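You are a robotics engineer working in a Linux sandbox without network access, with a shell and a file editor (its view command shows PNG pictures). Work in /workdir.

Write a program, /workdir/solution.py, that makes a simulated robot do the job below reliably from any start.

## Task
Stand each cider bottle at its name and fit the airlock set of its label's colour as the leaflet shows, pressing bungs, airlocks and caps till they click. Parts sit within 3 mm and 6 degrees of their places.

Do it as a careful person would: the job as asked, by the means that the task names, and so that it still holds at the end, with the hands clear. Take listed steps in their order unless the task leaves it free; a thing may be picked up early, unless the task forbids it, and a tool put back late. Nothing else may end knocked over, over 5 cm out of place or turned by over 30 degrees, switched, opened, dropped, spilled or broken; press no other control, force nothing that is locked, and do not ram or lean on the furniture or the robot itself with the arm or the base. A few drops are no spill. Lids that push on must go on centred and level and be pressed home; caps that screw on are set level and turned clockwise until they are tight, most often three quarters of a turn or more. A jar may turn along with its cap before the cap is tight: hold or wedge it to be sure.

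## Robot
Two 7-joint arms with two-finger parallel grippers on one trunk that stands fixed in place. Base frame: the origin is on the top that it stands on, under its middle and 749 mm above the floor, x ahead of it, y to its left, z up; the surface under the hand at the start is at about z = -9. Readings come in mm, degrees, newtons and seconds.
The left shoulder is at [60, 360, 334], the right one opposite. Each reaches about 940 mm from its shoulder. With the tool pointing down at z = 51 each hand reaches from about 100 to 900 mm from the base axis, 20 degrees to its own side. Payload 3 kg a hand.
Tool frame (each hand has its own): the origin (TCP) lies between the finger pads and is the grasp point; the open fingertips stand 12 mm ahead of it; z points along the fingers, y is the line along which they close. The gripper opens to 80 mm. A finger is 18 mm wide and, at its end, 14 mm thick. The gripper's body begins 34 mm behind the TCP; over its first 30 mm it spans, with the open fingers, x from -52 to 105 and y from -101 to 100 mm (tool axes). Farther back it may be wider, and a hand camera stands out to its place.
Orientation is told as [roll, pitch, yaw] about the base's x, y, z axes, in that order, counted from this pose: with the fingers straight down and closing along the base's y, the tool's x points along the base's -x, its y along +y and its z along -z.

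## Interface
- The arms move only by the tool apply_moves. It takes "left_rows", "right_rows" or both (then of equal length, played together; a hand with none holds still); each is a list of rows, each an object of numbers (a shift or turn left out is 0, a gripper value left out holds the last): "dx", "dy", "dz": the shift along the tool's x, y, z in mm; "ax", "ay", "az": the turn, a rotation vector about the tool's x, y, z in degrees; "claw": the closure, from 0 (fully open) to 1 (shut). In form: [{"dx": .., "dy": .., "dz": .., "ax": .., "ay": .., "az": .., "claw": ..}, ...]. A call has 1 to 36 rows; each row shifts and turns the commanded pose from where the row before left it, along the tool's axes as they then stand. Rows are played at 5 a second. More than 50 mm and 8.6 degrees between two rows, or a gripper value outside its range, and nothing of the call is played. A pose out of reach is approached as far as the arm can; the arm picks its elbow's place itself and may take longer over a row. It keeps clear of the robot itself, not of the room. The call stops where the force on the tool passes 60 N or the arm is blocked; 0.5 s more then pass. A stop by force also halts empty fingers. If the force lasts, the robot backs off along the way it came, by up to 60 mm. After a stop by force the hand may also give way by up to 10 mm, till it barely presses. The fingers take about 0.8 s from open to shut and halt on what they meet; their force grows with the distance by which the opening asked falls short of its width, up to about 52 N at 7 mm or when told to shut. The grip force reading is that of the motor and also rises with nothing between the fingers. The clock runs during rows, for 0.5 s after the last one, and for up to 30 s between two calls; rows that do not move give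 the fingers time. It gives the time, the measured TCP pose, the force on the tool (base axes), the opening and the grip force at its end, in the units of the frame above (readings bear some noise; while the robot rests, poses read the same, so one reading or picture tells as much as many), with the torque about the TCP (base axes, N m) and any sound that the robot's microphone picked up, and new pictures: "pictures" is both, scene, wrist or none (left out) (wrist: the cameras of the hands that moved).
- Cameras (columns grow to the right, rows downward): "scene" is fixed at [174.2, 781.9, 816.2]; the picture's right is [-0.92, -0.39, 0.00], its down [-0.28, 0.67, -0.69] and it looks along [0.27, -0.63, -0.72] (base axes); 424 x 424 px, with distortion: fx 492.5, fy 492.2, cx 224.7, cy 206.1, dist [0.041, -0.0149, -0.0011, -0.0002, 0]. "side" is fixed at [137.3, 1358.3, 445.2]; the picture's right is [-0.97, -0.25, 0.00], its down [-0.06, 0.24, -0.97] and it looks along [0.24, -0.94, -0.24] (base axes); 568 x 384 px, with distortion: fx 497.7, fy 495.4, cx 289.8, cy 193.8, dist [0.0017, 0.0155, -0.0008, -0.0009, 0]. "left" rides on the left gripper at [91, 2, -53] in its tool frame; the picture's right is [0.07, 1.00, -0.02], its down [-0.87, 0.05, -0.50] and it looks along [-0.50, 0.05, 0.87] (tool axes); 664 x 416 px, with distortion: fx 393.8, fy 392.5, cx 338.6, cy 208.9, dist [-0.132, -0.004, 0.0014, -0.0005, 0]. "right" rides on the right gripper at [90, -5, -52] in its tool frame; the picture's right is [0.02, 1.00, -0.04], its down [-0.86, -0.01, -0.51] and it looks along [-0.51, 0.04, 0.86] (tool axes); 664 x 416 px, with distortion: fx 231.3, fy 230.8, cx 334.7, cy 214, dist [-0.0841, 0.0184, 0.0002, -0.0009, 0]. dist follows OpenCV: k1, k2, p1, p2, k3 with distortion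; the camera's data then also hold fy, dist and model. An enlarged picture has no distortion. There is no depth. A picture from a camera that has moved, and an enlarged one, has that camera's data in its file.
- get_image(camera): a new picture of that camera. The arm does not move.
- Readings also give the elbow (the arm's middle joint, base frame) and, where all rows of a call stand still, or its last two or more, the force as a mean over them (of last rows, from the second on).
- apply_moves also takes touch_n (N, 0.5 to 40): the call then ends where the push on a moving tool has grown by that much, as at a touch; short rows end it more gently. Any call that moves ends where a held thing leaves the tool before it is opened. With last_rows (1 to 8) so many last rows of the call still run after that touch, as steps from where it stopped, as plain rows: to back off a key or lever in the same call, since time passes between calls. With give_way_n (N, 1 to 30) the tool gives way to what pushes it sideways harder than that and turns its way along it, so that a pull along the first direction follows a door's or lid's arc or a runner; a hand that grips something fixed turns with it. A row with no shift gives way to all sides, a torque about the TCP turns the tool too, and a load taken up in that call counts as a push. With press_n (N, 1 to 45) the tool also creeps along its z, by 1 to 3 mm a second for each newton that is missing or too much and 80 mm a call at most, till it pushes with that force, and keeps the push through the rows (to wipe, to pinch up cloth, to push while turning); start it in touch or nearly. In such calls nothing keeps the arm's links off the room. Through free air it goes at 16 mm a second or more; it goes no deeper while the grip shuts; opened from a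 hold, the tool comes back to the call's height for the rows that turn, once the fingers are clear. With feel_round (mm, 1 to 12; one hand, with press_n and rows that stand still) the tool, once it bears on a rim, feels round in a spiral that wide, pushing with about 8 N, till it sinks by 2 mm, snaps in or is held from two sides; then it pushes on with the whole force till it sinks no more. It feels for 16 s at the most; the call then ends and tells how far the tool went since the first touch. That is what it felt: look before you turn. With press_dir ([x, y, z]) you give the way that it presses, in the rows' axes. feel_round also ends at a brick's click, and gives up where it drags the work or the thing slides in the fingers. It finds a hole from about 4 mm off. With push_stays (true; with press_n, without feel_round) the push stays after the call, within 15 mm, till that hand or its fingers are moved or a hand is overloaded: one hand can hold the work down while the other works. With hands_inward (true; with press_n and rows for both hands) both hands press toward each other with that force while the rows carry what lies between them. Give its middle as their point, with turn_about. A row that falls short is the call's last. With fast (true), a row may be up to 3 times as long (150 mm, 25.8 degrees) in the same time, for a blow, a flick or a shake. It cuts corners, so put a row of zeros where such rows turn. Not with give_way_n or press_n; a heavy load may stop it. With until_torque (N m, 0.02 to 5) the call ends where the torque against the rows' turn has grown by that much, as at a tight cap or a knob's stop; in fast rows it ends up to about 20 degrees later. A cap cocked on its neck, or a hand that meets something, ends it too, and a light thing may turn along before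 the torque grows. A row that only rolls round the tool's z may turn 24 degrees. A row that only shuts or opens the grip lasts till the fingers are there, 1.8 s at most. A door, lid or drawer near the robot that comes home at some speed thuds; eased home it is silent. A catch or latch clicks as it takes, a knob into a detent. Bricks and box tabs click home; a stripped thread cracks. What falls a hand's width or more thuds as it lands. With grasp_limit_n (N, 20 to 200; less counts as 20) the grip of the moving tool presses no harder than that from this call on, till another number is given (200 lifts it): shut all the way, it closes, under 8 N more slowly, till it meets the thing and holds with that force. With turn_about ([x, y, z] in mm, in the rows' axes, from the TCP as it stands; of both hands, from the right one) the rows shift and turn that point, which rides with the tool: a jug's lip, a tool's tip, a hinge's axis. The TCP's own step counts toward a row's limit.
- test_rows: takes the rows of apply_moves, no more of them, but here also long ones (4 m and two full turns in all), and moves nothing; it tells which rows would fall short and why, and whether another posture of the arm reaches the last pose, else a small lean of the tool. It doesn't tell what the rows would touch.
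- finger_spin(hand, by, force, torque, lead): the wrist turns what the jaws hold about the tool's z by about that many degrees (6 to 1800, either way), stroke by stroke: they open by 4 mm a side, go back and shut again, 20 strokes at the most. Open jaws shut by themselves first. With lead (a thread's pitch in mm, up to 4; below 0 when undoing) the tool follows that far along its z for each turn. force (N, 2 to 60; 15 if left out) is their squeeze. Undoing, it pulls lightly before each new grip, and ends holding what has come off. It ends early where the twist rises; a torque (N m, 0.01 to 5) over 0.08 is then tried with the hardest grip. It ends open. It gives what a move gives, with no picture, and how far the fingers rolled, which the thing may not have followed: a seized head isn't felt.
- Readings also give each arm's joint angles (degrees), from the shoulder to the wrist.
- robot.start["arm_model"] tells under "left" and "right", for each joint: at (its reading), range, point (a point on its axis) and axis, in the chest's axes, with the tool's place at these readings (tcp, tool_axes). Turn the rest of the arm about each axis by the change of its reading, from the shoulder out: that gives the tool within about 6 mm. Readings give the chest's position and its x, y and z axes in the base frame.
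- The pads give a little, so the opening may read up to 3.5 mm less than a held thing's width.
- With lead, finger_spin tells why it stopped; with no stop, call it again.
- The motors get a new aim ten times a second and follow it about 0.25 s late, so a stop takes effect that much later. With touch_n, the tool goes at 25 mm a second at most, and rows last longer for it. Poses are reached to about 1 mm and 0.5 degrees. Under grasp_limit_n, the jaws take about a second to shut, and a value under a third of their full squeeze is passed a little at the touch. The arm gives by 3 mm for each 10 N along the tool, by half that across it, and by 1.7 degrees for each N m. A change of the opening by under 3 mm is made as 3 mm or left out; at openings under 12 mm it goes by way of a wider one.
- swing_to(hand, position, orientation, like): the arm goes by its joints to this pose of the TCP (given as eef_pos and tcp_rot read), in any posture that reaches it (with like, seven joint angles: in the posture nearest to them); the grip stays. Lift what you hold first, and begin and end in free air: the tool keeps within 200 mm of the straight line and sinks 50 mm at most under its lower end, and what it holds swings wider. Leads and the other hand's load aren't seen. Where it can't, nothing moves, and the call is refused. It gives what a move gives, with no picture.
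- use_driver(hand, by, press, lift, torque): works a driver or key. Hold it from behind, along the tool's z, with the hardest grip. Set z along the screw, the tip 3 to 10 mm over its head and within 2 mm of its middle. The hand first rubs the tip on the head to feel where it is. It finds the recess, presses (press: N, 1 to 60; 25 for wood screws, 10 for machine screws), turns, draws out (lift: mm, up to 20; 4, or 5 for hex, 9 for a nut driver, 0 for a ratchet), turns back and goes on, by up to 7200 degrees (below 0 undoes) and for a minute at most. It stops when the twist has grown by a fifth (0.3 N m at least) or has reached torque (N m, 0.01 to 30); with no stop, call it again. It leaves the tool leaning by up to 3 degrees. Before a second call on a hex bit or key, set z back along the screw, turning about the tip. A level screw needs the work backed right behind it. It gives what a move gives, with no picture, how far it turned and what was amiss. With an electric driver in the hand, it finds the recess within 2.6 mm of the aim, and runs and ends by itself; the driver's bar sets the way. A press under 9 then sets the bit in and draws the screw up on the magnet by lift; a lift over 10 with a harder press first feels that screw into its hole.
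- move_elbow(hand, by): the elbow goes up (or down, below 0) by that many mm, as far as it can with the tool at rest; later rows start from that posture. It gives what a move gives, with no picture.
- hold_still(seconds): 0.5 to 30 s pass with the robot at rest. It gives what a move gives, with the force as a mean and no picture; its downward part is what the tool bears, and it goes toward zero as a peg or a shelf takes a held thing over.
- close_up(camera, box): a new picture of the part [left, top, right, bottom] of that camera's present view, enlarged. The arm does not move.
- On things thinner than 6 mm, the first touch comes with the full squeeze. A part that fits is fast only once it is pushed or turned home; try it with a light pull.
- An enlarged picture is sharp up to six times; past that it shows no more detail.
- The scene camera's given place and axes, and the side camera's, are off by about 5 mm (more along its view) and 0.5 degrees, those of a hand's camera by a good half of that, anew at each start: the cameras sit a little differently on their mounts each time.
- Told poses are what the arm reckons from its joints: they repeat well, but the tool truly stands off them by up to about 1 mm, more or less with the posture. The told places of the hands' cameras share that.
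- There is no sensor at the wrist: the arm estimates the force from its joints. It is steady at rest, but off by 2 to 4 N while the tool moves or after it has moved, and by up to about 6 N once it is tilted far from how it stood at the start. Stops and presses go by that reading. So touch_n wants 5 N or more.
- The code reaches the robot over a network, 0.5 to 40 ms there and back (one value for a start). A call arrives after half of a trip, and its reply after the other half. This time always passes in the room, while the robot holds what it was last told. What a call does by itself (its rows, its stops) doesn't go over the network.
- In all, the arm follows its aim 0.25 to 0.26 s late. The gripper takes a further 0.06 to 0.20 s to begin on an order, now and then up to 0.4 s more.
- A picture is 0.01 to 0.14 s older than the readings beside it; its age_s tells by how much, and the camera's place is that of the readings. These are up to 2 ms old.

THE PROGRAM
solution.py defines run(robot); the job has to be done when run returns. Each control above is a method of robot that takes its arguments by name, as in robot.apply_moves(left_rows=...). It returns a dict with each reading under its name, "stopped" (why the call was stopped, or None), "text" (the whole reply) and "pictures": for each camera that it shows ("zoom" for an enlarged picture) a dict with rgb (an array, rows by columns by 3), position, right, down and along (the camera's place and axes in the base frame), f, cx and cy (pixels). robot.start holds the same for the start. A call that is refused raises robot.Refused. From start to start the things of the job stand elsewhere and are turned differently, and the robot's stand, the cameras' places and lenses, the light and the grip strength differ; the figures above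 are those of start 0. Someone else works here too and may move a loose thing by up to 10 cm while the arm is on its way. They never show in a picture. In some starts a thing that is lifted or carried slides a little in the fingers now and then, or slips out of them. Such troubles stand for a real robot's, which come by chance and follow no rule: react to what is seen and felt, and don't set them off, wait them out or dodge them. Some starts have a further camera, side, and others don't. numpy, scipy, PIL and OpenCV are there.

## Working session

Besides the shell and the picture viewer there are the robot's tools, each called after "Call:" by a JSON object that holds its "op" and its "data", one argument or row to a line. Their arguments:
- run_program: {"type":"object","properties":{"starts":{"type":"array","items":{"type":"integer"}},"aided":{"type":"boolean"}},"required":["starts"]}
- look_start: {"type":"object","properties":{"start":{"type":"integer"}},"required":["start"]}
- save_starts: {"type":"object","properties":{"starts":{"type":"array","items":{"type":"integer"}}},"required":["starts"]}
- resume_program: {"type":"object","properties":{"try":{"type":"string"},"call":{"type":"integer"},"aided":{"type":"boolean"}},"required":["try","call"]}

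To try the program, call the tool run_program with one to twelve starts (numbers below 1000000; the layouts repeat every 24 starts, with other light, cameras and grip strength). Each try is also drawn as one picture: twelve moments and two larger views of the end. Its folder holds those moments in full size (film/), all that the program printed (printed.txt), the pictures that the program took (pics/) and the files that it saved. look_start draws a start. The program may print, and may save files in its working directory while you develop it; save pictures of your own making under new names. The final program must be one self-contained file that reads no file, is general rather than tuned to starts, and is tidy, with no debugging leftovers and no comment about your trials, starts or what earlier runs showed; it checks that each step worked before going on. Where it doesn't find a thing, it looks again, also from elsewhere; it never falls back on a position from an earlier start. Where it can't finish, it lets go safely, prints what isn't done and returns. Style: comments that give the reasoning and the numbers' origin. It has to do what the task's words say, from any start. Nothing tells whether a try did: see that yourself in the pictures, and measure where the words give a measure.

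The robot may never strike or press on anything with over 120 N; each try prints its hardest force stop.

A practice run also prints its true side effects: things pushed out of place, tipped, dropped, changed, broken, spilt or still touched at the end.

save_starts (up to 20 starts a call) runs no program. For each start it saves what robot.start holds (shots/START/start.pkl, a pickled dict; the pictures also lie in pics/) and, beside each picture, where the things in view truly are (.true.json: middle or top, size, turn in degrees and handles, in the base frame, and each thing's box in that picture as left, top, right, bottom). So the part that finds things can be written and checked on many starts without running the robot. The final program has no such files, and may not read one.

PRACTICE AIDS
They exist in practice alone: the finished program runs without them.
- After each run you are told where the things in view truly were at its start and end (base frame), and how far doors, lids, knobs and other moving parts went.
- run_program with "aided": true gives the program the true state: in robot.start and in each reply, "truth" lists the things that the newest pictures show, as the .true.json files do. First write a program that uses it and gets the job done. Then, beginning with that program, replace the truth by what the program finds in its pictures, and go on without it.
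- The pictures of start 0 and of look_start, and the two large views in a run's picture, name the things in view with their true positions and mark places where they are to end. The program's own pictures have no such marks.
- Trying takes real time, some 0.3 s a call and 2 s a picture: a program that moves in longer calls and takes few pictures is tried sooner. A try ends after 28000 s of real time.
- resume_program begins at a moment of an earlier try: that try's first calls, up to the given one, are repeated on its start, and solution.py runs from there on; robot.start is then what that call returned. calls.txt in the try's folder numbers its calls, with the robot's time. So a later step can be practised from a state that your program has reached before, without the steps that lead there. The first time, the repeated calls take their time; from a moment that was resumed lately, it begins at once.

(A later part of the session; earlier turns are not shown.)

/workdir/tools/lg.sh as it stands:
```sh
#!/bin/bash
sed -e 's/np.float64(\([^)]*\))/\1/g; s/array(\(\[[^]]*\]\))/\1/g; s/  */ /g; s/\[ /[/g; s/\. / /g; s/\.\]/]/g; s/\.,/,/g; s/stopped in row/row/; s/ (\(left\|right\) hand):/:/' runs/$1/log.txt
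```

Call:
{"op": "run_program", "data": {
  "starts": [3034,3037,3036,3039,3040,3041,3042,3043,3044,3045,3046,3047],
  "aided": true
}}

```text
start 3034: the program ran to its end; ended at 1405 s after 1161 calls; force stops 0; side effects: none; picture: runs/037_start3034/film.png
truly, at the start (base frame, mm): bottle caddy middle [283.0, 214.0, 10.0], turned -88.0 degrees; apple cider bottle middle [440.0, 336.0, 67.0], turned 16.0 degrees; airlock bell middle [130.0, -89.0, 11.0], turned -17.0 degrees; pear cider bottle middle [308.0, 418.0, 67.0], turned -6.0 degrees; airlock bell middle [422.0, 225.0, 11.0], turned 83.0 degrees; cherry cider bottle middle [311.0, 599.0, 67.0], turned -38.0 degrees; airlock bell middle [467.0, 140.0, 11.0], turned 165.0 degrees; green bung middle [377.0, 331.0, 7.0], turned -48.0 degrees; green airlock middle [546.0, -209.0, 10.0], turned -57.0 degrees; green airlock cap middle [119.0, -221.0, 0.0], turned 84.0 degrees; yellow bung middle [118.0, 50.0, 7.0], turned -167.0 degrees; yellow airlock middle [458.0, -47.0, 43.0], turned -50.0 degrees; yellow airlock cap middle [232.0, -87.0, 0.0], turned -81.0 degrees; red bung middle [307.0, 20.0, 7.0], turned 63.0 degrees; red airlock middle [494.0, -101.0, 43.0], turned -168.0 degrees; red airlock cap middle [396.0, -186.0, 0.0], turned 22.0 degrees
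truly, at the end (base frame, mm): bottle caddy middle [230.0, 240.0, 10.0], turned -88.0 degrees; apple cider bottle middle [226.0, 338.0, 75.0], turned 127.0 degrees; airlock bell middle [228.0, 338.0, 189.0], turned 13.0 degrees; pear cider bottle middle [230.0, 241.0, 75.0], turned 45.0 degrees; airlock bell middle [229.0, 241.0, 189.0], turned 123.0 degrees; cherry cider bottle middle [235.0, 144.0, 75.0], turned -128.0 degrees; airlock bell middle [235.0, 146.0, 189.0], turned -157.0 degrees; green bung middle [226.0, 338.0, 147.0], turned -71.0 degrees; green airlock middle [226.0, 338.0, 179.0], turned -10.0 degrees; green airlock cap middle [226.0, 338.0, 217.0], turned -65.0 degrees; yellow bung middle [230.0, 241.0, 147.0], turned 163.0 degrees; yellow airlock middle [230.0, 241.0, 179.0], turned -40.0 degrees; yellow airlock cap middle [230.0, 241.0, 217.0], turned -61.0 degrees; red bung middle [235.0, 144.0, 147.0], turned 73.0 degrees; red airlock middle [235.0, 144.0, 179.0], turned -179.0 degrees; red airlock cap middle [235.0, 144.0, 217.0], turned 113.0 degrees

start 3037: the program ran to its end; ended at 1046 s after 855 calls; force stops 0; side effects: none; picture: runs/037_start3037/film.png
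truly, at the start (base frame, mm): bottle caddy middle [206.0, 92.0, 14.0], turned -86.0 degrees; apple cider bottle middle [195.0, 409.0, 72.0], turned 77.0 degrees; airlock bell middle [349.0, 221.0, 15.0], turned -112.0 degrees; pear cider bottle middle [390.0, 336.0, 72.0], turned -109.0 degrees; airlock bell middle [352.0, -50.0, 15.0], turned -151.0 degrees; cherry cider bottle middle [282.0, 529.0, 72.0], turned -48.0 degrees; airlock bell middle [499.0, 155.0, 15.0], turned 179.0 degrees; green bung middle [375.0, 171.0, 11.0], turned 74.0 degrees; green airlock middle [472.0, -317.0, 14.0], turned -84.0 degrees; green airlock cap middle [189.0, -233.0, 4.0], turned 104.0 degrees; yellow bung middle [108.0, -71.0, 11.0], turned -172.0 degrees; yellow airlock middle [536.0, -15.0, 14.0], turned 110.0 degrees; yellow airlock cap middle [336.0, -253.0, 4.0], turned -15.0 degrees; red bung middle [195.0, -141.0, 11.0], turned 63.0 degrees; red airlock middle [442.0, -86.0, 47.0], turned 40.0 degrees; red airlock cap middle [367.0, -162.0, 4.0], turned -54.0 degrees
truly, at the end (base frame, mm): bottle caddy middle [206.0, 92.0, 14.0], turned -86.0 degrees; apple cider bottle middle [199.0, 188.0, 79.0], turned 97.0 degrees; airlock bell middle [212.0, -4.0, 194.0], turned -141.0 degrees; pear cider bottle middle [207.0, 93.0, 79.0], turned 81.0 degrees; airlock bell middle [208.0, 93.0, 194.0], turned -171.0 degrees; cherry cider bottle middle [213.0, -6.0, 79.0], turned -138.0 degrees; airlock bell middle [199.0, 189.0, 194.0], turned -102.0 degrees; green bung middle [199.0, 188.0, 152.0], turned 85.0 degrees; green airlock middle [199.0, 188.0, 184.0], turned -17.0 degrees; green airlock cap middle [199.0, 188.0, 222.0], turned 24.0 degrees; yellow bung middle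 [207.0, 93.0, 152.0], turned -142.0 degrees; yellow airlock middle [207.0, 93.0, 184.0], turned -4.0 degrees; yellow airlock cap middle [207.0, 93.0, 222.0], turned -64.0 degrees; red bung middle [213.0, -6.0, 152.0], turned 144.0 degrees; red airlock middle [213.0, -6.0, 184.0], turned -92.0 degrees; red airlock cap middle [213.0, -6.0, 222.0], turned 106.0 degrees

start 3036: the program ran to its end; ended at 1211 s after 997 calls; force stops 0; side effects: none; picture: runs/037_start3036/film.png
truly, at the start (base frame, mm): bottle caddy middle [212.0, -101.0, 12.0], turned -3.0 degrees; apple cider bottle middle [183.0, 233.0, 68.0], turned 38.0 degrees; airlock bell middle [280.0, -249.0, 13.0], turned -35.0 degrees; pear cider bottle middle [448.0, 11.0, 68.0], turned 107.0 degrees; airlock bell middle [424.0, -73.0, 13.0], turned 146.0 degrees; cherry cider bottle middle [193.0, 81.0, 68.0], turned 32.0 degrees; airlock bell middle [352.0, -289.0, 13.0], turned -26.0 degrees; green bung middle [48.0, -498.0, 9.0], turned -51.0 degrees; green airlock middle [371.0, -614.0, 13.0], turned -61.0 degrees; green airlock cap middle [361.0, -396.0, 3.0], turned -83.0 degrees; yellow bung middle [215.0, -402.0, 9.0], turned 130.0 degrees; yellow airlock middle [492.0, -398.0, 44.0], turned 1.0 degrees; yellow airlock cap middle [284.0, -626.0, 3.0], turned 103.0 degrees; red bung middle [363.0, -489.0, 9.0], turned 27.0 degrees; red airlock middle [456.0, -464.0, 12.0], turned -158.0 degrees; red airlock cap middle [60.0, -606.0, 3.0], turned -129.0 degrees
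truly, at the end (base frame, mm): bottle caddy middle [212.0, -101.0, 12.0], turned -3.0 degrees; apple cider bottle middle [116.0, -98.0, 76.0], turned 115.0 degrees; airlock bell middle [211.0, -101.0, 186.0], turned -115.0 degrees; pear cider bottle middle [212.0, -101.0, 76.0], turned 96.0 degrees; airlock bell middle [307.0, -107.0, 186.0], turned 167.0 degrees; cherry cider bottle middle [306.0, -105.0, 76.0], turned 22.0 degrees; airlock bell middle [118.0, -99.0, 186.0], turned 60.0 degrees; green bung middle [116.0, -98.0, 146.0], turned 84.0 degrees; green airlock middle [116.0, -98.0, 177.0], turned 39.0 degrees; green airlock cap middle [116.0, -98.0, 214.0], turned 97.0 degrees; yellow bung middle [212.0, -101.0, 146.0], turned 66.0 degrees; yellow airlock middle [212.0, -101.0, 177.0], turned 42.0 degrees; yellow airlock cap middle [212.0, -101.0, 214.0], turned -147.0 degrees; red bung middle [306.0, -105.0, 146.0], turned 106.0 degrees; red airlock middle [306.0, -105.0, 177.0], turned 28.0 degrees; red airlock cap middle [306.0, -105.0, 214.0], turned 2.0 degrees

start 3039: the program ran to its end; ended at 1103 s after 896 calls; force stops 0; side effects: none; picture: runs/037_start3039/film.png
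truly, at the start (base frame, mm): bottle caddy middle [220.0, 130.0, 14.0], turned 81.0 degrees; apple cider bottle middle [319.0, 376.0, 69.0], turned 158.0 degrees; airlock bell middle [330.0, -5.0, 15.0], turned 35.0 degrees; pear cider bottle middle [501.0, 283.0, 69.0], turned 75.0 degrees; airlock bell middle [391.0, -47.0, 15.0], turned -46.0 degrees; cherry cider bottle middle [396.0, 476.0, 69.0], turned 113.0 degrees; airlock bell middle [53.0, -90.0, 15.0], turned 92.0 degrees; green bung middle [304.0, 98.0, 11.0], turned -112.0 degrees; green airlock middle [324.0, -220.0, 15.0], turned -169.0 degrees; green airlock cap middle [155.0, -160.0, 5.0], turned -20.0 degrees; yellow bung middle [287.0, -96.0, 11.0], turned -83.0 degrees; yellow airlock middle [369.0, -124.0, 15.0], turned -120.0 degrees; yellow airlock cap middle [260.0, -268.0, 5.0], turned -64.0 degrees; red bung middle [484.0, 130.0, 11.0], turned 16.0 degrees; red airlock middle [483.0, -124.0, 15.0], turned -17.0 degrees; red airlock cap middle [275.0, -175.0, 5.0], turned -102.0 degrees
truly, at the end (base frame, mm): bottle caddy middle [220.0, 131.0, 14.0], turned 81.0 degrees; apple cider bottle middle [204.0, 39.0, 76.0], turned -122.0 degrees; airlock bell middle [222.0, 131.0, 185.0], turned -13.0 degrees; pear cider bottle middle [220.0, 131.0, 76.0], turned 95.0 degrees; airlock bell middle [204.0, 39.0, 185.0], turned -6.0 degrees; cherry cider bottle middle [235.0, 221.0, 76.0], turned 43.0 degrees; airlock bell middle [236.0, 222.0, 185.0], turned 103.0 degrees; green bung middle [204.0, 39.0, 145.0], turned -52.0 degrees; green airlock middle [204.0, 39.0, 176.0], turned -71.0 degrees; green airlock cap middle [204.0, 39.0, 212.0], turned -9.0 degrees; yellow bung middle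 [220.0, 131.0, 145.0], turned -124.0 degrees; yellow airlock middle [220.0, 131.0, 176.0], turned -46.0 degrees; yellow airlock cap middle [220.0, 131.0, 212.0], turned -154.0 degrees; red bung middle [235.0, 221.0, 145.0], turned 34.0 degrees; red airlock middle [235.0, 221.0, 176.0], turned 9.0 degrees; red airlock cap middle [235.0, 221.0, 212.0], turned -173.0 degrees

start 3040: the program ran to its end; ended at 1011 s after 842 calls; force stops 0; side effects: none; picture: runs/037_start3040/film.png
truly, at the start (base frame, mm): bottle caddy middle [207.0, 107.0, 7.0], turned -103.0 degrees; apple cider bottle middle [338.0, 412.0, 65.0], turned -79.0 degrees; airlock bell middle [359.0, 167.0, 8.0], turned -92.0 degrees; pear cider bottle middle [506.0, 547.0, 65.0], turned -73.0 degrees; airlock bell middle [195.0, -142.0, 8.0], turned 171.0 degrees; cherry cider bottle middle [512.0, 303.0, 65.0], turned -116.0 degrees; airlock bell middle [140.0, -79.0, 8.0], turned -144.0 degrees; green bung middle [374.0, 340.0, 5.0], turned 149.0 degrees; green airlock middle [538.0, -202.0, 8.0], turned -73.0 degrees; green airlock cap middle [197.0, -248.0, -2.0], turned -131.0 degrees; yellow bung middle [313.0, 19.0, 5.0], turned -106.0 degrees; yellow airlock middle [434.0, -13.0, 8.0], turned -64.0 degrees; yellow airlock cap middle [33.0, -178.0, -2.0], turned -111.0 degrees; red bung middle [357.0, -19.0, 5.0], turned 5.0 degrees; red airlock middle [452.0, -221.0, 8.0], turned 52.0 degrees; red airlock cap middle [273.0, -198.0, -2.0], turned -129.0 degrees
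truly, at the end (base frame, mm): bottle caddy middle [207.0, 108.0, 7.0], turned -103.0 degrees; apple cider bottle middle [230.0, 204.0, 73.0], turned -18.0 degrees; airlock bell middle [230.0, 204.0, 187.0], turned -133.0 degrees; pear cider bottle middle [207.0, 108.0, 73.0], turned -133.0 degrees; airlock bell middle [208.0, 108.0, 187.0], turned 150.0 degrees; cherry cider bottle middle [184.0, 14.0, 73.0], turned 144.0 degrees; airlock bell middle [184.0, 15.0, 187.0], turned -122.0 degrees; green bung middle [230.0, 204.0, 145.0], turned 149.0 degrees; green airlock middle [230.0, 204.0, 177.0], turned 83.0 degrees; green airlock cap middle [230.0, 204.0, 216.0], turned 128.0 degrees; yellow bung middle [207.0, 108.0, 145.0], turned 120.0 degrees; yellow airlock middle [207.0, 108.0, 177.0], turned 20.0 degrees; yellow airlock cap middle [207.0, 108.0, 216.0], turned 138.0 degrees; red bung middle [184.0, 14.0, 145.0], turned 45.0 degrees; red airlock middle [184.0, 14.0, 177.0], turned -41.0 degrees; red airlock cap middle [184.0, 14.0, 216.0], turned -169.0 degrees

start 3041: the program ran to its end; ended at 1289 s after 1045 calls; force stops 0; side effects: none; picture: runs/037_start3041/film.png
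truly, at the start (base frame, mm): bottle caddy middle [266.0, 173.0, 8.0], turned -127.0 degrees; apple cider bottle middle [316.0, 399.0, 63.0], turned -144.0 degrees; airlock bell middle [233.0, -48.0, 9.0], turned 96.0 degrees; pear cider bottle middle [448.0, 302.0, 63.0], turned -69.0 degrees; airlock bell middle [204.0, 377.0, 9.0], turned 54.0 degrees; cherry cider bottle middle [360.0, 520.0, 63.0], turned 18.0 degrees; airlock bell middle [184.0, 4.0, 9.0], turned -84.0 degrees; green bung middle [249.0, -94.0, 5.0], turned -121.0 degrees; green airlock middle [365.0, -148.0, 39.0], turned -53.0 degrees; green airlock cap middle [105.0, -200.0, -2.0], turned -154.0 degrees; yellow bung middle [471.0, -150.0, 5.0], turned 35.0 degrees; yellow airlock middle [436.0, -23.0, 8.0], turned -39.0 degrees; yellow airlock cap middle [223.0, -177.0, -2.0], turned -91.0 degrees; red bung middle [520.0, 531.0, 5.0], turned -5.0 degrees; red airlock middle [344.0, -206.0, 39.0], turned 28.0 degrees; red airlock cap middle [211.0, -238.0, -2.0], turned 59.0 degrees
truly, at the end (base frame, mm): bottle caddy middle [266.0, 174.0, 8.0], turned -127.0 degrees; apple cider bottle middle [321.0, 250.0, 70.0], turned -114.0 degrees; airlock bell middle [266.0, 176.0, 180.0], turned 127.0 degrees; pear cider bottle middle [266.0, 175.0, 70.0], turned -110.0 degrees; airlock bell middle [207.0, 99.0, 180.0], turned 36.0 degrees; cherry cider bottle middle [209.0, 100.0, 70.0], turned -63.0 degrees; airlock bell middle [320.0, 249.0, 180.0], turned 7.0 degrees; green bung middle [321.0, 250.0, 140.0], turned 164.0 degrees; green airlock middle [321.0, 250.0, 171.0], turned -64.0 degrees; green airlock cap middle [321.0, 250.0, 207.0], turned 156.0 degrees; yellow bung middle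 [266.0, 175.0, 140.0], turned 51.0 degrees; yellow airlock middle [266.0, 175.0, 171.0], turned -54.0 degrees; yellow airlock cap middle [266.0, 175.0, 207.0], turned -71.0 degrees; red bung middle [209.0, 100.0, 140.0], turned -75.0 degrees; red airlock middle [209.0, 100.0, 171.0], turned 8.0 degrees; red airlock cap middle [209.0, 100.0, 207.0], turned -40.0 degrees

start 3042: the program ran to its end; ended at 1155 s after 926 calls; force stops 0; side effects: none; picture: runs/037_start3042/film.png
truly, at the start (base frame, mm): bottle caddy middle [265.0, -223.0, 14.0], turned -46.0 degrees; apple cider bottle middle [256.0, 66.0, 73.0], turned 54.0 degrees; airlock bell middle [433.0, -221.0, 15.0], turned 165.0 degrees; pear cider bottle middle [209.0, 168.0, 73.0], turned -71.0 degrees; airlock bell middle [310.0, -416.0, 15.0], turned 12.0 degrees; cherry cider bottle middle [404.0, 162.0, 73.0], turned 73.0 degrees; airlock bell middle [415.0, -158.0, 15.0], turned 118.0 degrees; green bung middle [265.0, -395.0, 11.0], turned -73.0 degrees; green airlock middle [711.0, -379.0, 15.0], turned -170.0 degrees; green airlock cap middle [214.0, -598.0, 4.0], turned -4.0 degrees; yellow bung middle [260.0, -497.0, 11.0], turned -88.0 degrees; yellow airlock middle [511.0, -339.0, 15.0], turned 42.0 degrees; yellow airlock cap middle [356.0, -545.0, 4.0], turned -20.0 degrees; red bung middle [395.0, -4.0, 11.0], turned -94.0 degrees; red airlock middle [595.0, -454.0, 15.0], turned 114.0 degrees; red airlock cap middle [375.0, -387.0, 4.0], turned 45.0 degrees
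truly, at the end (base frame, mm): bottle caddy middle [265.0, -224.0, 14.0], turned -46.0 degrees; apple cider bottle middle [195.0, -153.0, 81.0], turned 114.0 degrees; airlock bell middle [193.0, -154.0, 198.0], turned -165.0 degrees; pear cider bottle middle [264.0, -225.0, 81.0], turned -30.0 degrees; airlock bell middle [264.0, -226.0, 198.0], turned 64.0 degrees; cherry cider bottle middle [334.0, -296.0, 81.0], turned 33.0 degrees; airlock bell middle [332.0, -296.0, 198.0], turned 34.0 degrees; green bung middle [195.0, -153.0, 155.0], turned 47.0 degrees; green airlock middle [195.0, -153.0, 188.0], turned 138.0 degrees; green airlock cap middle [195.0, -153.0, 228.0], turned 106.0 degrees; yellow bung middle [264.0, -225.0, 155.0], turned -28.0 degrees; yellow airlock middle [264.0, -225.0, 188.0], turned 50.0 degrees; yellow airlock cap middle [264.0, -225.0, 228.0], turned 40.0 degrees; red bung middle [334.0, -296.0, 155.0], turned -18.0 degrees; red airlock middle [334.0, -296.0, 188.0], turned -157.0 degrees; red airlock cap middle [334.0, -296.0, 228.0], turned 115.0 degrees

start 3043: the program ran to its end; ended at 1039 s after 854 calls; force stops 0; side effects: none; picture: runs/037_start3043/film.png
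truly, at the start (base frame, mm): bottle caddy middle [222.0, 122.0, 9.0], turned 76.0 degrees; apple cider bottle middle [246.0, 387.0, 68.0], turned -155.0 degrees; airlock bell middle [123.0, -174.0, 10.0], turned 176.0 degrees; pear cider bottle middle [401.0, 306.0, 68.0], turned 170.0 degrees; airlock bell middle [436.0, 363.0, 10.0], turned 67.0 degrees; cherry cider bottle middle [302.0, 504.0, 68.0], turned -136.0 degrees; airlock bell middle [486.0, 418.0, 10.0], turned 144.0 degrees; green bung middle [318.0, 125.0, 7.0], turned -86.0 degrees; green airlock middle [344.0, -221.0, 10.0], turned -170.0 degrees; green airlock cap middle [117.0, -242.0, 0.0], turned 64.0 degrees; yellow bung middle [109.0, -38.0, 7.0], turned 74.0 degrees; yellow airlock middle [479.0, -17.0, 43.0], turned 135.0 degrees; yellow airlock cap middle [210.0, -186.0, 0.0], turned 137.0 degrees; red bung middle [257.0, -83.0, 7.0], turned -25.0 degrees; red airlock middle [371.0, -53.0, 10.0], turned 77.0 degrees; red airlock cap middle [388.0, -285.0, 0.0], turned 129.0 degrees
truly, at the end (base frame, mm): bottle caddy middle [223.0, 123.0, 9.0], turned 77.0 degrees; apple cider bottle middle [199.0, 26.0, 75.0], turned -95.0 degrees; airlock bell middle [244.0, 220.0, 191.0], turned 126.0 degrees; pear cider bottle middle [222.0, 124.0, 75.0], turned -169.0 degrees; airlock bell middle [199.0, 24.0, 191.0], turned 9.0 degrees; cherry cider bottle middle [245.0, 220.0, 75.0], turned 164.0 degrees; airlock bell middle [223.0, 124.0, 191.0], turned 93.0 degrees; green bung middle [199.0, 26.0, 149.0], turned -24.0 degrees; green airlock middle [199.0, 26.0, 181.0], turned -40.0 degrees; green airlock cap middle [199.0, 26.0, 220.0], turned 55.0 degrees; yellow bung middle [222.0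, 124.0, 149.0], turned 166.0 degrees; yellow airlock middle [222.0, 124.0, 181.0], turned 125.0 degrees; yellow airlock cap middle [222.0, 124.0, 220.0], turned 97.0 degrees; red bung middle [245.0, 220.0, 149.0], turned -4.0 degrees; red airlock middle [245.0, 220.0, 181.0], turned 0.0 degrees; red airlock cap middle [245.0, 220.0, 220.0], turned 89.0 degrees

start 3044: the program ran to its end; ended at 915 s after 780 calls; force stops 0; side effects: none; picture: runs/037_start3044/film.png
truly, at the start (base frame, mm): bottle caddy middle [392.0, 170.0, 15.0], turned 84.0 degrees; apple cider bottle middle [544.0, 388.0, 71.0], turned -67.0 degrees; airlock bell middle [457.0, 2.0, 16.0], turned -77.0 degrees; pear cider bottle middle [337.0, 559.0, 71.0], turned -9.0 degrees; airlock bell middle [77.0, -101.0, 16.0], turned 135.0 degrees; cherry cider bottle middle [276.0, 313.0, 71.0], turned 110.0 degrees; airlock bell middle [238.0, 53.0, 16.0], turned 103.0 degrees; green bung middle [291.0, 225.0, 12.0], turned -101.0 degrees; green airlock middle [310.0, -303.0, 15.0], turned -96.0 degrees; green airlock cap middle [327.0, -43.0, 5.0], turned 106.0 degrees; yellow bung middle [315.0, 381.0, 12.0], turned 56.0 degrees; yellow airlock middle [228.0, -124.0, 15.0], turned 81.0 degrees; yellow airlock cap middle [54.0, -158.0, 5.0], turned 39.0 degrees; red bung middle [234.0, -21.0, 12.0], turned -5.0 degrees; red airlock middle [322.0, -192.0, 15.0], turned 126.0 degrees; red airlock cap middle [179.0, -154.0, 5.0], turned -89.0 degrees
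truly, at the end (base frame, mm): bottle caddy middle [392.0, 170.0, 15.0], turned 84.0 degrees; apple cider bottle middle [383.0, 76.0, 79.0], turned -166.0 degrees; airlock bell middle [382.0, 77.0, 190.0], turned -99.0 degrees; pear cider bottle middle [391.0, 169.0, 79.0], turned -78.0 degrees; airlock bell middle [403.0, 266.0, 190.0], turned -164.0 degrees; cherry cider bottle middle [403.0, 266.0, 79.0], turned 81.0 degrees; airlock bell middle [391.0, 171.0, 190.0], turned 21.0 degrees; green bung middle [383.0, 76.0, 149.0], turned -48.0 degrees; green airlock middle [383.0, 76.0, 181.0], turned -24.0 degrees; green airlock cap middle [383.0, 76.0, 218.0], turned 136.0 degrees; yellow airlock middle [391.0, 169.0, 181.0], turned -18.0 degrees; yellow airlock cap middle [391.0, 169.0, 218.0], turned -51.0 degrees; red bung middle [403.0, 266.0, 149.0], turned 32.0 degrees; red airlock middle [403.0, 266.0, 181.0], turned 2.0 degrees; red airlock cap middle [403.0, 266.0, 218.0], turned -49.0 degrees

start 3045: the program ran to its end; ended at 1197 s after 964 calls; force stops 0; side effects: none; picture: runs/037_start3045/film.png
truly, at the start (base frame, mm): bottle caddy middle [250.0, -55.0, 12.0], turned 180.0 degrees; apple cider bottle middle [481.0, 137.0, 70.0], turned 109.0 degrees; airlock bell middle [436.0, -86.0, 13.0], turned -147.0 degrees; pear cider bottle middle [220.0, 171.0, 70.0], turned -37.0 degrees; airlock bell middle [372.0, 168.0, 13.0], turned 98.0 degrees; cherry cider bottle middle [283.0, 326.0, 70.0], turned -135.0 degrees; airlock bell middle [230.0, -247.0, 13.0], turned -66.0 degrees; green bung middle [306.0, -177.0, 9.0], turned 74.0 degrees; green airlock middle [565.0, -367.0, 13.0], turned 59.0 degrees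; green airlock cap middle [206.0, -494.0, 2.0], turned 19.0 degrees; yellow bung middle [218.0, -307.0, 9.0], turned 9.0 degrees; yellow airlock middle [309.0, -230.0, 13.0], turned 34.0 degrees; yellow airlock cap middle [355.0, -381.0, 2.0], turned 3.0 degrees; red bung middle [482.0, -24.0, 9.0], turned -120.0 degrees; red airlock middle [532.0, -192.0, 13.0], turned 87.0 degrees; red airlock cap middle [318.0, -328.0, 2.0], turned 143.0 degrees
truly, at the end (base frame, mm): bottle caddy middle [250.0, -55.0, 12.0], turned 180.0 degrees; apple cider bottle middle [348.0, -55.0, 78.0], turned 8.0 degrees; airlock bell middle [346.0, -55.0, 194.0], turned -88.0 degrees; pear cider bottle middle [249.0, -56.0, 78.0], turned 3.0 degrees; airlock bell middle [250.0, -54.0, 194.0], turned 7.0 degrees; cherry cider bottle middle [152.0, -54.0, 78.0], turned -68.0 degrees; airlock bell middle [151.0, -54.0, 194.0], turned -166.0 degrees; green bung middle [348.0, -55.0, 151.0], turned 176.0 degrees; green airlock middle [348.0, -55.0, 184.0], turned 41.0 degrees; green airlock cap middle [348.0, -55.0, 222.0], turned 89.0 degrees; yellow bung middle [249.0, -56.0, 151.0], turned -90.0 degrees; yellow airlock middle [249.0, -56.0, 184.0], turned -52.0 degrees; yellow airlock cap middle [249.0, -56.0, 222.0], turned -177.0 degrees; red bung middle [152.0, -54.0, 151.0], turned 30.0 degrees; red airlock middle [152.0, -54.0, 184.0], turned 111.0 degrees; red airlock cap middle [152.0, -54.0, 222.0], turned -147.0 degrees

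start 3046: the program ran to its end; ended at 1140 s after 907 calls; force stops 0; side effects: none; picture: runs/037_start3046/film.png
truly, at the start (base frame, mm): bottle caddy middle [271.0, 147.0, 6.0], turned -86.0 degrees; apple cider bottle middle [409.0, 420.0, 63.0], turned -39.0 degrees; airlock bell middle [363.0, -30.0, 7.0], turned 19.0 degrees; pear cider bottle middle [438.0, 251.0, 63.0], turned -100.0 degrees; airlock bell middle [159.0, 58.0, 7.0], turned -46.0 degrees; cherry cider bottle middle [318.0, 363.0, 63.0], turned -89.0 degrees; airlock bell middle [205.0, -45.0, 7.0], turned 53.0 degrees; green bung middle [365.0, 208.0, 3.0], turned 143.0 degrees; green airlock middle [550.0, -248.0, 7.0], turned -136.0 degrees; green airlock cap middle [352.0, -301.0, -3.0], turned -165.0 degrees; yellow bung middle [148.0, -145.0, 3.0], turned -119.0 degrees; yellow airlock middle [413.0, 97.0, 7.0], turned -51.0 degrees; yellow airlock cap middle [265.0, -151.0, -3.0], turned 37.0 degrees; red bung middle [231.0, 326.0, 3.0], turned -84.0 degrees; red airlock middle [521.0, -35.0, 7.0], turned 86.0 degrees; red airlock cap middle [284.0, -303.0, -3.0], turned 27.0 degrees
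truly, at the end (base frame, mm): bottle caddy middle [271.0, 148.0, 6.0], turned -86.0 degrees; apple cider bottle middle [265.0, 244.0, 70.0], turned 21.0 degrees; airlock bell middle [274.0, 149.0, 182.0], turned -76.0 degrees; pear cider bottle middle [272.0, 149.0, 70.0], turned -80.0 degrees; airlock bell middle [263.0, 245.0, 182.0], turned 114.0 degrees; cherry cider bottle middle [279.0, 54.0, 70.0], turned -18.0 degrees; airlock bell middle [279.0, 53.0, 182.0], turned 163.0 degrees; green bung middle [265.0, 244.0, 141.0], turned 78.0 degrees; green airlock middle [265.0, 244.0, 172.0], turned 5.0 degrees; green airlock cap middle [265.0, 244.0, 210.0], turned 165.0 degrees; yellow bung middle [272.0, 149.0, 141.0], turned -158.0 degrees; yellow airlock middle [272.0, 149.0, 172.0], turned 18.0 degrees; yellow airlock cap middle [272.0, 149.0, 210.0], turned 27.0 degrees; red bung middle [279.0, 54.0, 141.0], turned 30.0 degrees; red airlock middle [279.0, 54.0, 172.0], turned -34.0 degrees; red airlock cap middle [279.0, 54.0, 210.0], turned -43.0 degrees

start 3047: the program ran to its end; ended at 1053 s after 865 calls; force stops 0; side effects: none; picture: runs/037_start3047/film.png
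truly, at the start (base frame, mm): bottle caddy middle [319.0, 135.0, 6.0], turned -99.0 degrees; apple cider bottle middle [317.0, 506.0, 64.0], turned 123.0 degrees; airlock bell middle [335.0, -132.0, 7.0], turned 119.0 degrees; pear cider bottle middle [338.0, 344.0, 64.0], turned -83.0 degrees; airlock bell middle [503.0, 87.0, 7.0], turned -103.0 degrees; cherry cider bottle middle [171.0, 273.0, 64.0], turned 73.0 degrees; airlock bell middle [142.0, 40.0, 7.0], turned 14.0 degrees; green bung middle [103.0, -209.0, 3.0], turned -118.0 degrees; green airlock middle [278.0, -403.0, 7.0], turned 32.0 degrees; green airlock cap middle [328.0, -215.0, -4.0], turned -113.0 degrees; yellow bung middle [499.0, 251.0, 3.0], turned 30.0 degrees; yellow airlock middle [507.0, 11.0, 7.0], turned -50.0 degrees; yellow airlock cap middle [243.0, -316.0, -4.0], turned -109.0 degrees; red bung middle [488.0, -97.0, 3.0], turned -160.0 degrees; red airlock middle [241.0, -118.0, 7.0], turned -83.0 degrees; red airlock cap middle [169.0, -240.0, -4.0], turned -107.0 degrees
truly, at the end (base frame, mm): bottle caddy middle [320.0, 136.0, 6.0], turned -99.0 degrees; apple cider bottle middle [334.0, 232.0, 72.0], turned 82.0 degrees; airlock bell middle [334.0, 233.0, 186.0], turned 129.0 degrees; pear cider bottle middle [321.0, 137.0, 72.0], turned 157.0 degrees; airlock bell middle [322.0, 138.0, 186.0], turned -43.0 degrees; cherry cider bottle middle [305.0, 39.0, 72.0], turned 103.0 degrees; airlock bell middle [307.0, 39.0, 186.0], turned -29.0 degrees; green bung middle [334.0, 232.0, 144.0], turned 164.0 degrees; green airlock middle [334.0, 232.0, 176.0], turned -22.0 degrees; green airlock cap middle [334.0, 232.0, 215.0], turned 27.0 degrees; yellow bung middle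 [321.0, 137.0, 144.0], turned 1.0 degrees; yellow airlock middle [321.0, 137.0, 176.0], turned 113.0 degrees; yellow airlock cap middle [321.0, 137.0, 215.0], turned 179.0 degrees; red bung middle [305.0, 39.0, 144.0], turned -15.0 degrees; red airlock middle [305.0, 39.0, 176.0], turned -20.0 degrees; red airlock cap middle [305.0, 38.0, 216.0], turned -166.0 degrees
```

```bash
cd /workdir && ls runs | tail -15 && W=420 python3 tools/sm.py runs/037_*
```

```text
036_start3036
036_start3037
036_start3038
037_start3034
037_start3036
037_start3037
037_start3039
037_start3040
037_start3041
037_start3042
037_start3043
037_start3044
037_start3045
037_start3046
037_start3047
== start3034 s0.972 cal0.52/16 rack0.94 min0.32 DONE3 ref2 cpu106: !views of caddy do not agree. | #8 examine yellow airlock 3 0.77 [457.4 -46.9 42.5] [0. -0. 1.] | #10 examine red airlock 3 0.68 [493.4 -100.5 42.5] [-0. -0. 1.] | #38 meas y-bung 0 1.0 err[-2 0 -1] pr[-1 -1 -1] t0 | #54 meas g-bung 0 1.0 err[-3 0 0] pr[-1 0 -1] t0 | g-airlock r9.5/0* | #85 load w-bell 6.6 0.48 err[1 -3 0] pr[0 0 0] t-0 | #88 FELT [1.7 -0.7 -1.4] | g-cap l10.7/20*
== start3036 s0.946 cal0.99/16 rack0.99 min0.3 DONE3 ref0 cpu88: #6 examine yellow airlock 3 0.76 [492.7 -398.1 44.5] [-0. 0. 1.] | #16 load g-bottle 0.2 0.79 err[1 1 0] pr[0 0 4] t-0 | #37 load y-bung 0.8 0.5 err[-2 1 4] pr[0 0 0] t1 | #40 FELT [-2.3 0.1 5.4] | g-bung r11.2/-49* | #57 load y-airlock 2.4 0.6 err[1 1 -3] pr[0 0 0] t-0 | #63 load g-airlock 23.5 0.85 err[0 4 0] pr[0 21 0] t26 | #64 load g-airlock 2.3 0.85 err[1 2 0] pr[3 3 0] t3 | r-airlock r8.5/0* | 661 swing l 793.
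== start3037 s0.977 cal0.96/16 rack0.94 min0.36 DONE3 ref0 cpu76: #6 examine red airlock 3 0.75 [442.9 -86.5 47.2] [0. -0. 1.]
== start3039 s0.925 cal0.99/16 rack0.94 min0.7 DONE3 ref0 cpu88: #31 meas y-bung 0 1.0 err[-2 0 -1] pr[-1 1 -1] t0 | #39 meas g-bung 0 1.0 err[-2 -1 -2] pr[-1 -1 -2] t0 | g-airlock l7.7/90* | !white bell is not where it was. | #79 examine white bell 3 0.79 [281.4 55.5 14.3] [-0. -0. 1.] | #82 load w-bell 4.4 0.47 err[-2 -1 0] pr[-2 0 -1] t-0 | 779 swing l 960.3 [185.3 -120.3 141.5] w 21.3 stopped (left hand): held thing left tool th | !arm did not get where it was sent. | #110 exa
== start3040 s0.974 cal0.99/16 rack1.0 min0.62 DONE3 ref0 cpu83: !green airlock is not where it was. | #61 examine green airlock 3 0.92 [515. -276.4 7.9] [-0.2 1. -0. ] | r-airlock l8.0/90*
== start3041 s0.935 cal0.99/14 rack0.95 min0.41 DONE3 ref0 cpu96: #6 examine green airlock 3 0.62 [366. -148.4 39.3] [-0. 0. 1.] | #8 examine red airlock 3 0.57 [343.8 -206.7 39.4] [0. -0. 1.] | y-airlock l11.2/-90* | w-bell l10.5/-55*
== start3042 s0.998 cal0.98/14 rack0.97 min0.7 DONE3 ref0 cpu72: g-airlock r17.5/-75*
== start3043 s0.984 cal0.99/16 rack0.95 min0.38 DONE3 ref1 cpu76: #6 examine yellow airlock 3 0.86 [479.1 -16.2 43.1] [0. -0. 1.] | y-bung l10.7/-49* | g-cap r18.4/-49*
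== start3044 s0.949 cal0.98/16 rack1.0 min0.7 DONE3 ref0 cpu69: 
== start3045 s0.982 cal0.96/16 rack1.0 min0.61 DONE3 ref0 cpu98: 286 swing r 339.2 [313.3 260.8 189.6] w 0.0 stopped (right hand): held thing left tool | !red bottle is not in fingers. | #22 examine red bottle 3 0.66 [325.4 368.8 27.7] [0.2 1. 0. ] | r-bottle r8.6/-90* | !red bung is not where it was. | #50 examine red bung 3 0.64 [501.4 43.2 9.6] [-0. 0. -1.] | r-bung l18.7/-12* | #55 examine red bung 3 0.83 [316.5 228.5 8.6] [0.5 0.8 0.3] | r-airlock r10.3/90*
== start3046 s0.952 cal0.99/16 rack1.0 min0.66 DONE3 ref0 cpu102: #40 meas g-bung 0 1.0 err[-2 0 -2] pr[-1 -1 -2] t0 | r-bung l12.4/-43* | y-airlock r8.2/90* | g-airlock r8.4/90* | r-airlock l8.2/90*
== start3047 s0.977 cal0.99/16 rack1.0 min0.63 DONE3 ref0 cpu71: y-airlock r12.2/0*
```

```bash
cd /workdir && bash tools/lg.sh 037_start3047 2>/dev/null | tail -40 | cut -c1-260
```

```text
#103 touch [0.9 -0.3 2.1] 
 792 apply l 955.0 [334.6 231.8 225.5] F [0 1.2 -0.5] w 49.7 
 793 apply l 956.5 [334.7 232.5 274.9] F [-1.2 0 -1.5] w 49.7 
#104 done green cap - 
 798 apply r 964.0 [269.7 -724.3 463.3] F [-2.9 1.1 0.4] w 0.5 
#105 measure green cap [-1.5 0.2 0.2] 0 1.0 | err [-1.2 0.4 -1.4] prior [0.3 0.2 -1.6] tilt 0
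 808 apply r 978.4 [331.9 233 247.2] F [-2.6 -0.2 1.2] w 0.5 
 809 apply r 980.5 [332.3 232.9 234.3] F [-4.3 -0.7 1.9] w 0.5 row 7: TOUCH 
#106 top touch [-0.5 0.5 1.9] 
 810 apply r 981.2 [332.4 233.2 234.1] F [-5 -1.5 5.8] w 0.5 
 811 apply r 982.0 [332 233.1 233.9] F [-3.5 -0.7 10.6] w 0.5 
 812 apply r 982.7 [332.4 233.5 232.9] F [-3.4 -1.8 14.9] w 0.5 snap 
 813 apply r 983.4 [332.4 233.3 233 ] F [-4 -1.3 10.8] w 0.5 
 814 apply r 984.1 [332.5 232.9 232.9] F [-3.5 -0.3 6.9] w 0.5 
 815 apply r 985.7 [332.3 232.1 280.3] F [-2.4 0.8 -1.2] w 0.5 
#107 plan red cap left 3.5 20 None 
 823 apply l 997.4 [270.6 723.1 463.7] F [0.9 -0.4 -0.7] w 49.7 
#108 measure red cap [-0 -0.3 0 ] 0 0.99 | err [0.4 -0.3 0.2] prior [0.4 0 0.2] tilt 0
 837 apply l 1013.5 [170.4 -240.1 57.9] F [-0.3 -0.1 -2.4] w 49.7 
 838 apply l 1016.2 [169.7 -239.4 6.7] F [-1 -0.3 -0.7] w 49.7 
 839 apply l 1017.5 [169.8 -239.5 6.7] F [-0.3 0.7 -1.6] w 38.0 
 840 apply l 1019.0 [170.1 -239 56.8] F [0.6 0.5 -3 ] w 38.0 
#109 load red cap [-0.3 -0.1 -0.3] 0.4 0.84 | err [-0.1 -0 0.8] prior [0 -0.1 0.3] tilt -0
#110 measure red airlock [0.3 0.5 -0.1] 0 0.85 | err [0.4 -0.3 0.6] prior [0 -0.8 0.7] tilt 0
 850 apply l 1029.5 [306.4 38.4 239.5] F [1.9 0 0 ] w 38.0 
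 851 apply l 1031.5 [306.7 38.1 226.5] F [1.2 1.6 2.4] w 38.0 row 8: TOUCH 
#111 touch [0.5 -0.2 2 ] 
 852 apply l 1032.4 [306.7 38.2 226.4] F [2 1.4 0.3] w 49.9 
 853 apply l 1034.0 [305.9 38.5 275.9] F [1 0.1 -1.3] w 49.9 
#112 done red cap - 
 854 apply l 1037.2 [306 38.5 276.4] F [0.7 0.3 -0.7] w 0.0 
#113 measure red cap [-0.8 -0.8 0.2] 0 1.0 | err [-0.4 -0.1 -1.4] prior [0.4 0.7 -1.6] tilt 0
 858 apply l 1042.3 [305 37.9 245.9] F [0.5 -0.1 0.8] w 0.0 
 859 apply l 1044.3 [305.3 37.2 234 ] F [-1.7 0.2 2.3] w 0.0 row 7: TOUCH snap 
#114 top touch [0.7 -0.7 1.5] 
 860 apply l 1045.8 [304.9 38 283.4] F [-0.3 1.5 -0.1] w 0.0 
Apple: done.
Pear: done.
Cherry: done.
cpu 71.456486283
```

```bash
cd /workdir && cat tools/lg.sh; ls runs/037_start3047; wc -l src/*; W=1500 python3 tools/sm.py runs/037_start3036 runs/037_start3039
```

```text
#!/bin/bash
sed -e 's/np.float64(\([^)]*\))/\1/g; s/array(\(\[[^]]*\]\))/\1/g; s/  */ /g; s/\[ /[/g; s/\. / /g; s/\.\]/]/g; s/\.,/,/g; s/stopped in row/row/; s/ (\(left\|right\) hand):/:/' runs/$1/log.txt
calls.pkl
calls.txt
film
film.png
log.txt
notes.pkl
pics
printed.txt
solution.py
    14 src/00_head.py
   119 src/10_geometry.py
   157 src/20_arm.py
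    95 src/30_picture.py
   210 src/35_things.py
   131 src/40_fit.py
   131 src/45_room.py
   195 src/50_find.py
   287 src/60_hand.py
   148 src/65_survey.py
   230 src/70_plan.py
   442 src/80_job.py
  2159 total
== start3036 s0.946 cal0.99/16 rack0.99 min0.3 DONE3 ref0 cpu88: #6 examine yellow airlock 3 0.76 [492.7 -398.1 44.5] [-0. 0. 1.] | #16 load g-bottle 0.2 0.79 err[1 1 0] pr[0 0 4] t-0 | #37 load y-bung 0.8 0.5 err[-2 1 4] pr[0 0 0] t1 | #40 FELT [-2.3 0.1 5.4] | g-bung r11.2/-49* | #57 load y-airlock 2.4 0.6 err[1 1 -3] pr[0 0 0] t-0 | #63 load g-airlock 23.5 0.85 err[0 4 0] pr[0 21 0] t26 | #64 load g-airlock 2.3 0.85 err[1 2 0] pr[3 3 0] t3 | r-airlock r8.5/0* | 661 swing l 793.4 [425.7 21.3 89.5] w 0.0 stopped (left hand): held thing left tool | !red airlock is not in fingers. | #74 examine red airlock 3 0.78 [432.8 22.5 12. ] [1. -0.1 -0. ] | 746 swing l 901.5 [309.3 -255.4 128.6] w 8.2 stopped (left hand): held thing left tool | !white bell is not in fingers. | #84 examine white bell 3 0.85 [251. -316.7 7.9] [0.6 0.8 0. ] | #90 meas w-bell 0 0.68 err[7 -9 2] pr[1 -1 0] t0
== start3039 s0.925 cal0.99/16 rack0.94 min0.7 DONE3 ref0 cpu88: #31 meas y-bung 0 1.0 err[-2 0 -1] pr[-1 1 -1] t0 | #39 meas g-bung 0 1.0 err[-2 -1 -2] pr[-1 -1 -2] t0 | g-airlock l7.7/90* | !white bell is not where it was. | #79 examine white bell 3 0.79 [281.4 55.5 14.3] [-0. -0. 1.] | #82 load w-bell 4.4 0.47 err[-2 -1 0] pr[-2 0 -1] t-0 | 779 swing l 960.3 [185.3 -120.3 141.5] w 21.3 stopped (left hand): held thing left tool th | !arm did not get where it was sent. | #110 examine green cap 3 0.78 [200.8 -90.1 5.9] [-0. 0. -1.] | g-cap l11.3/-20*
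```

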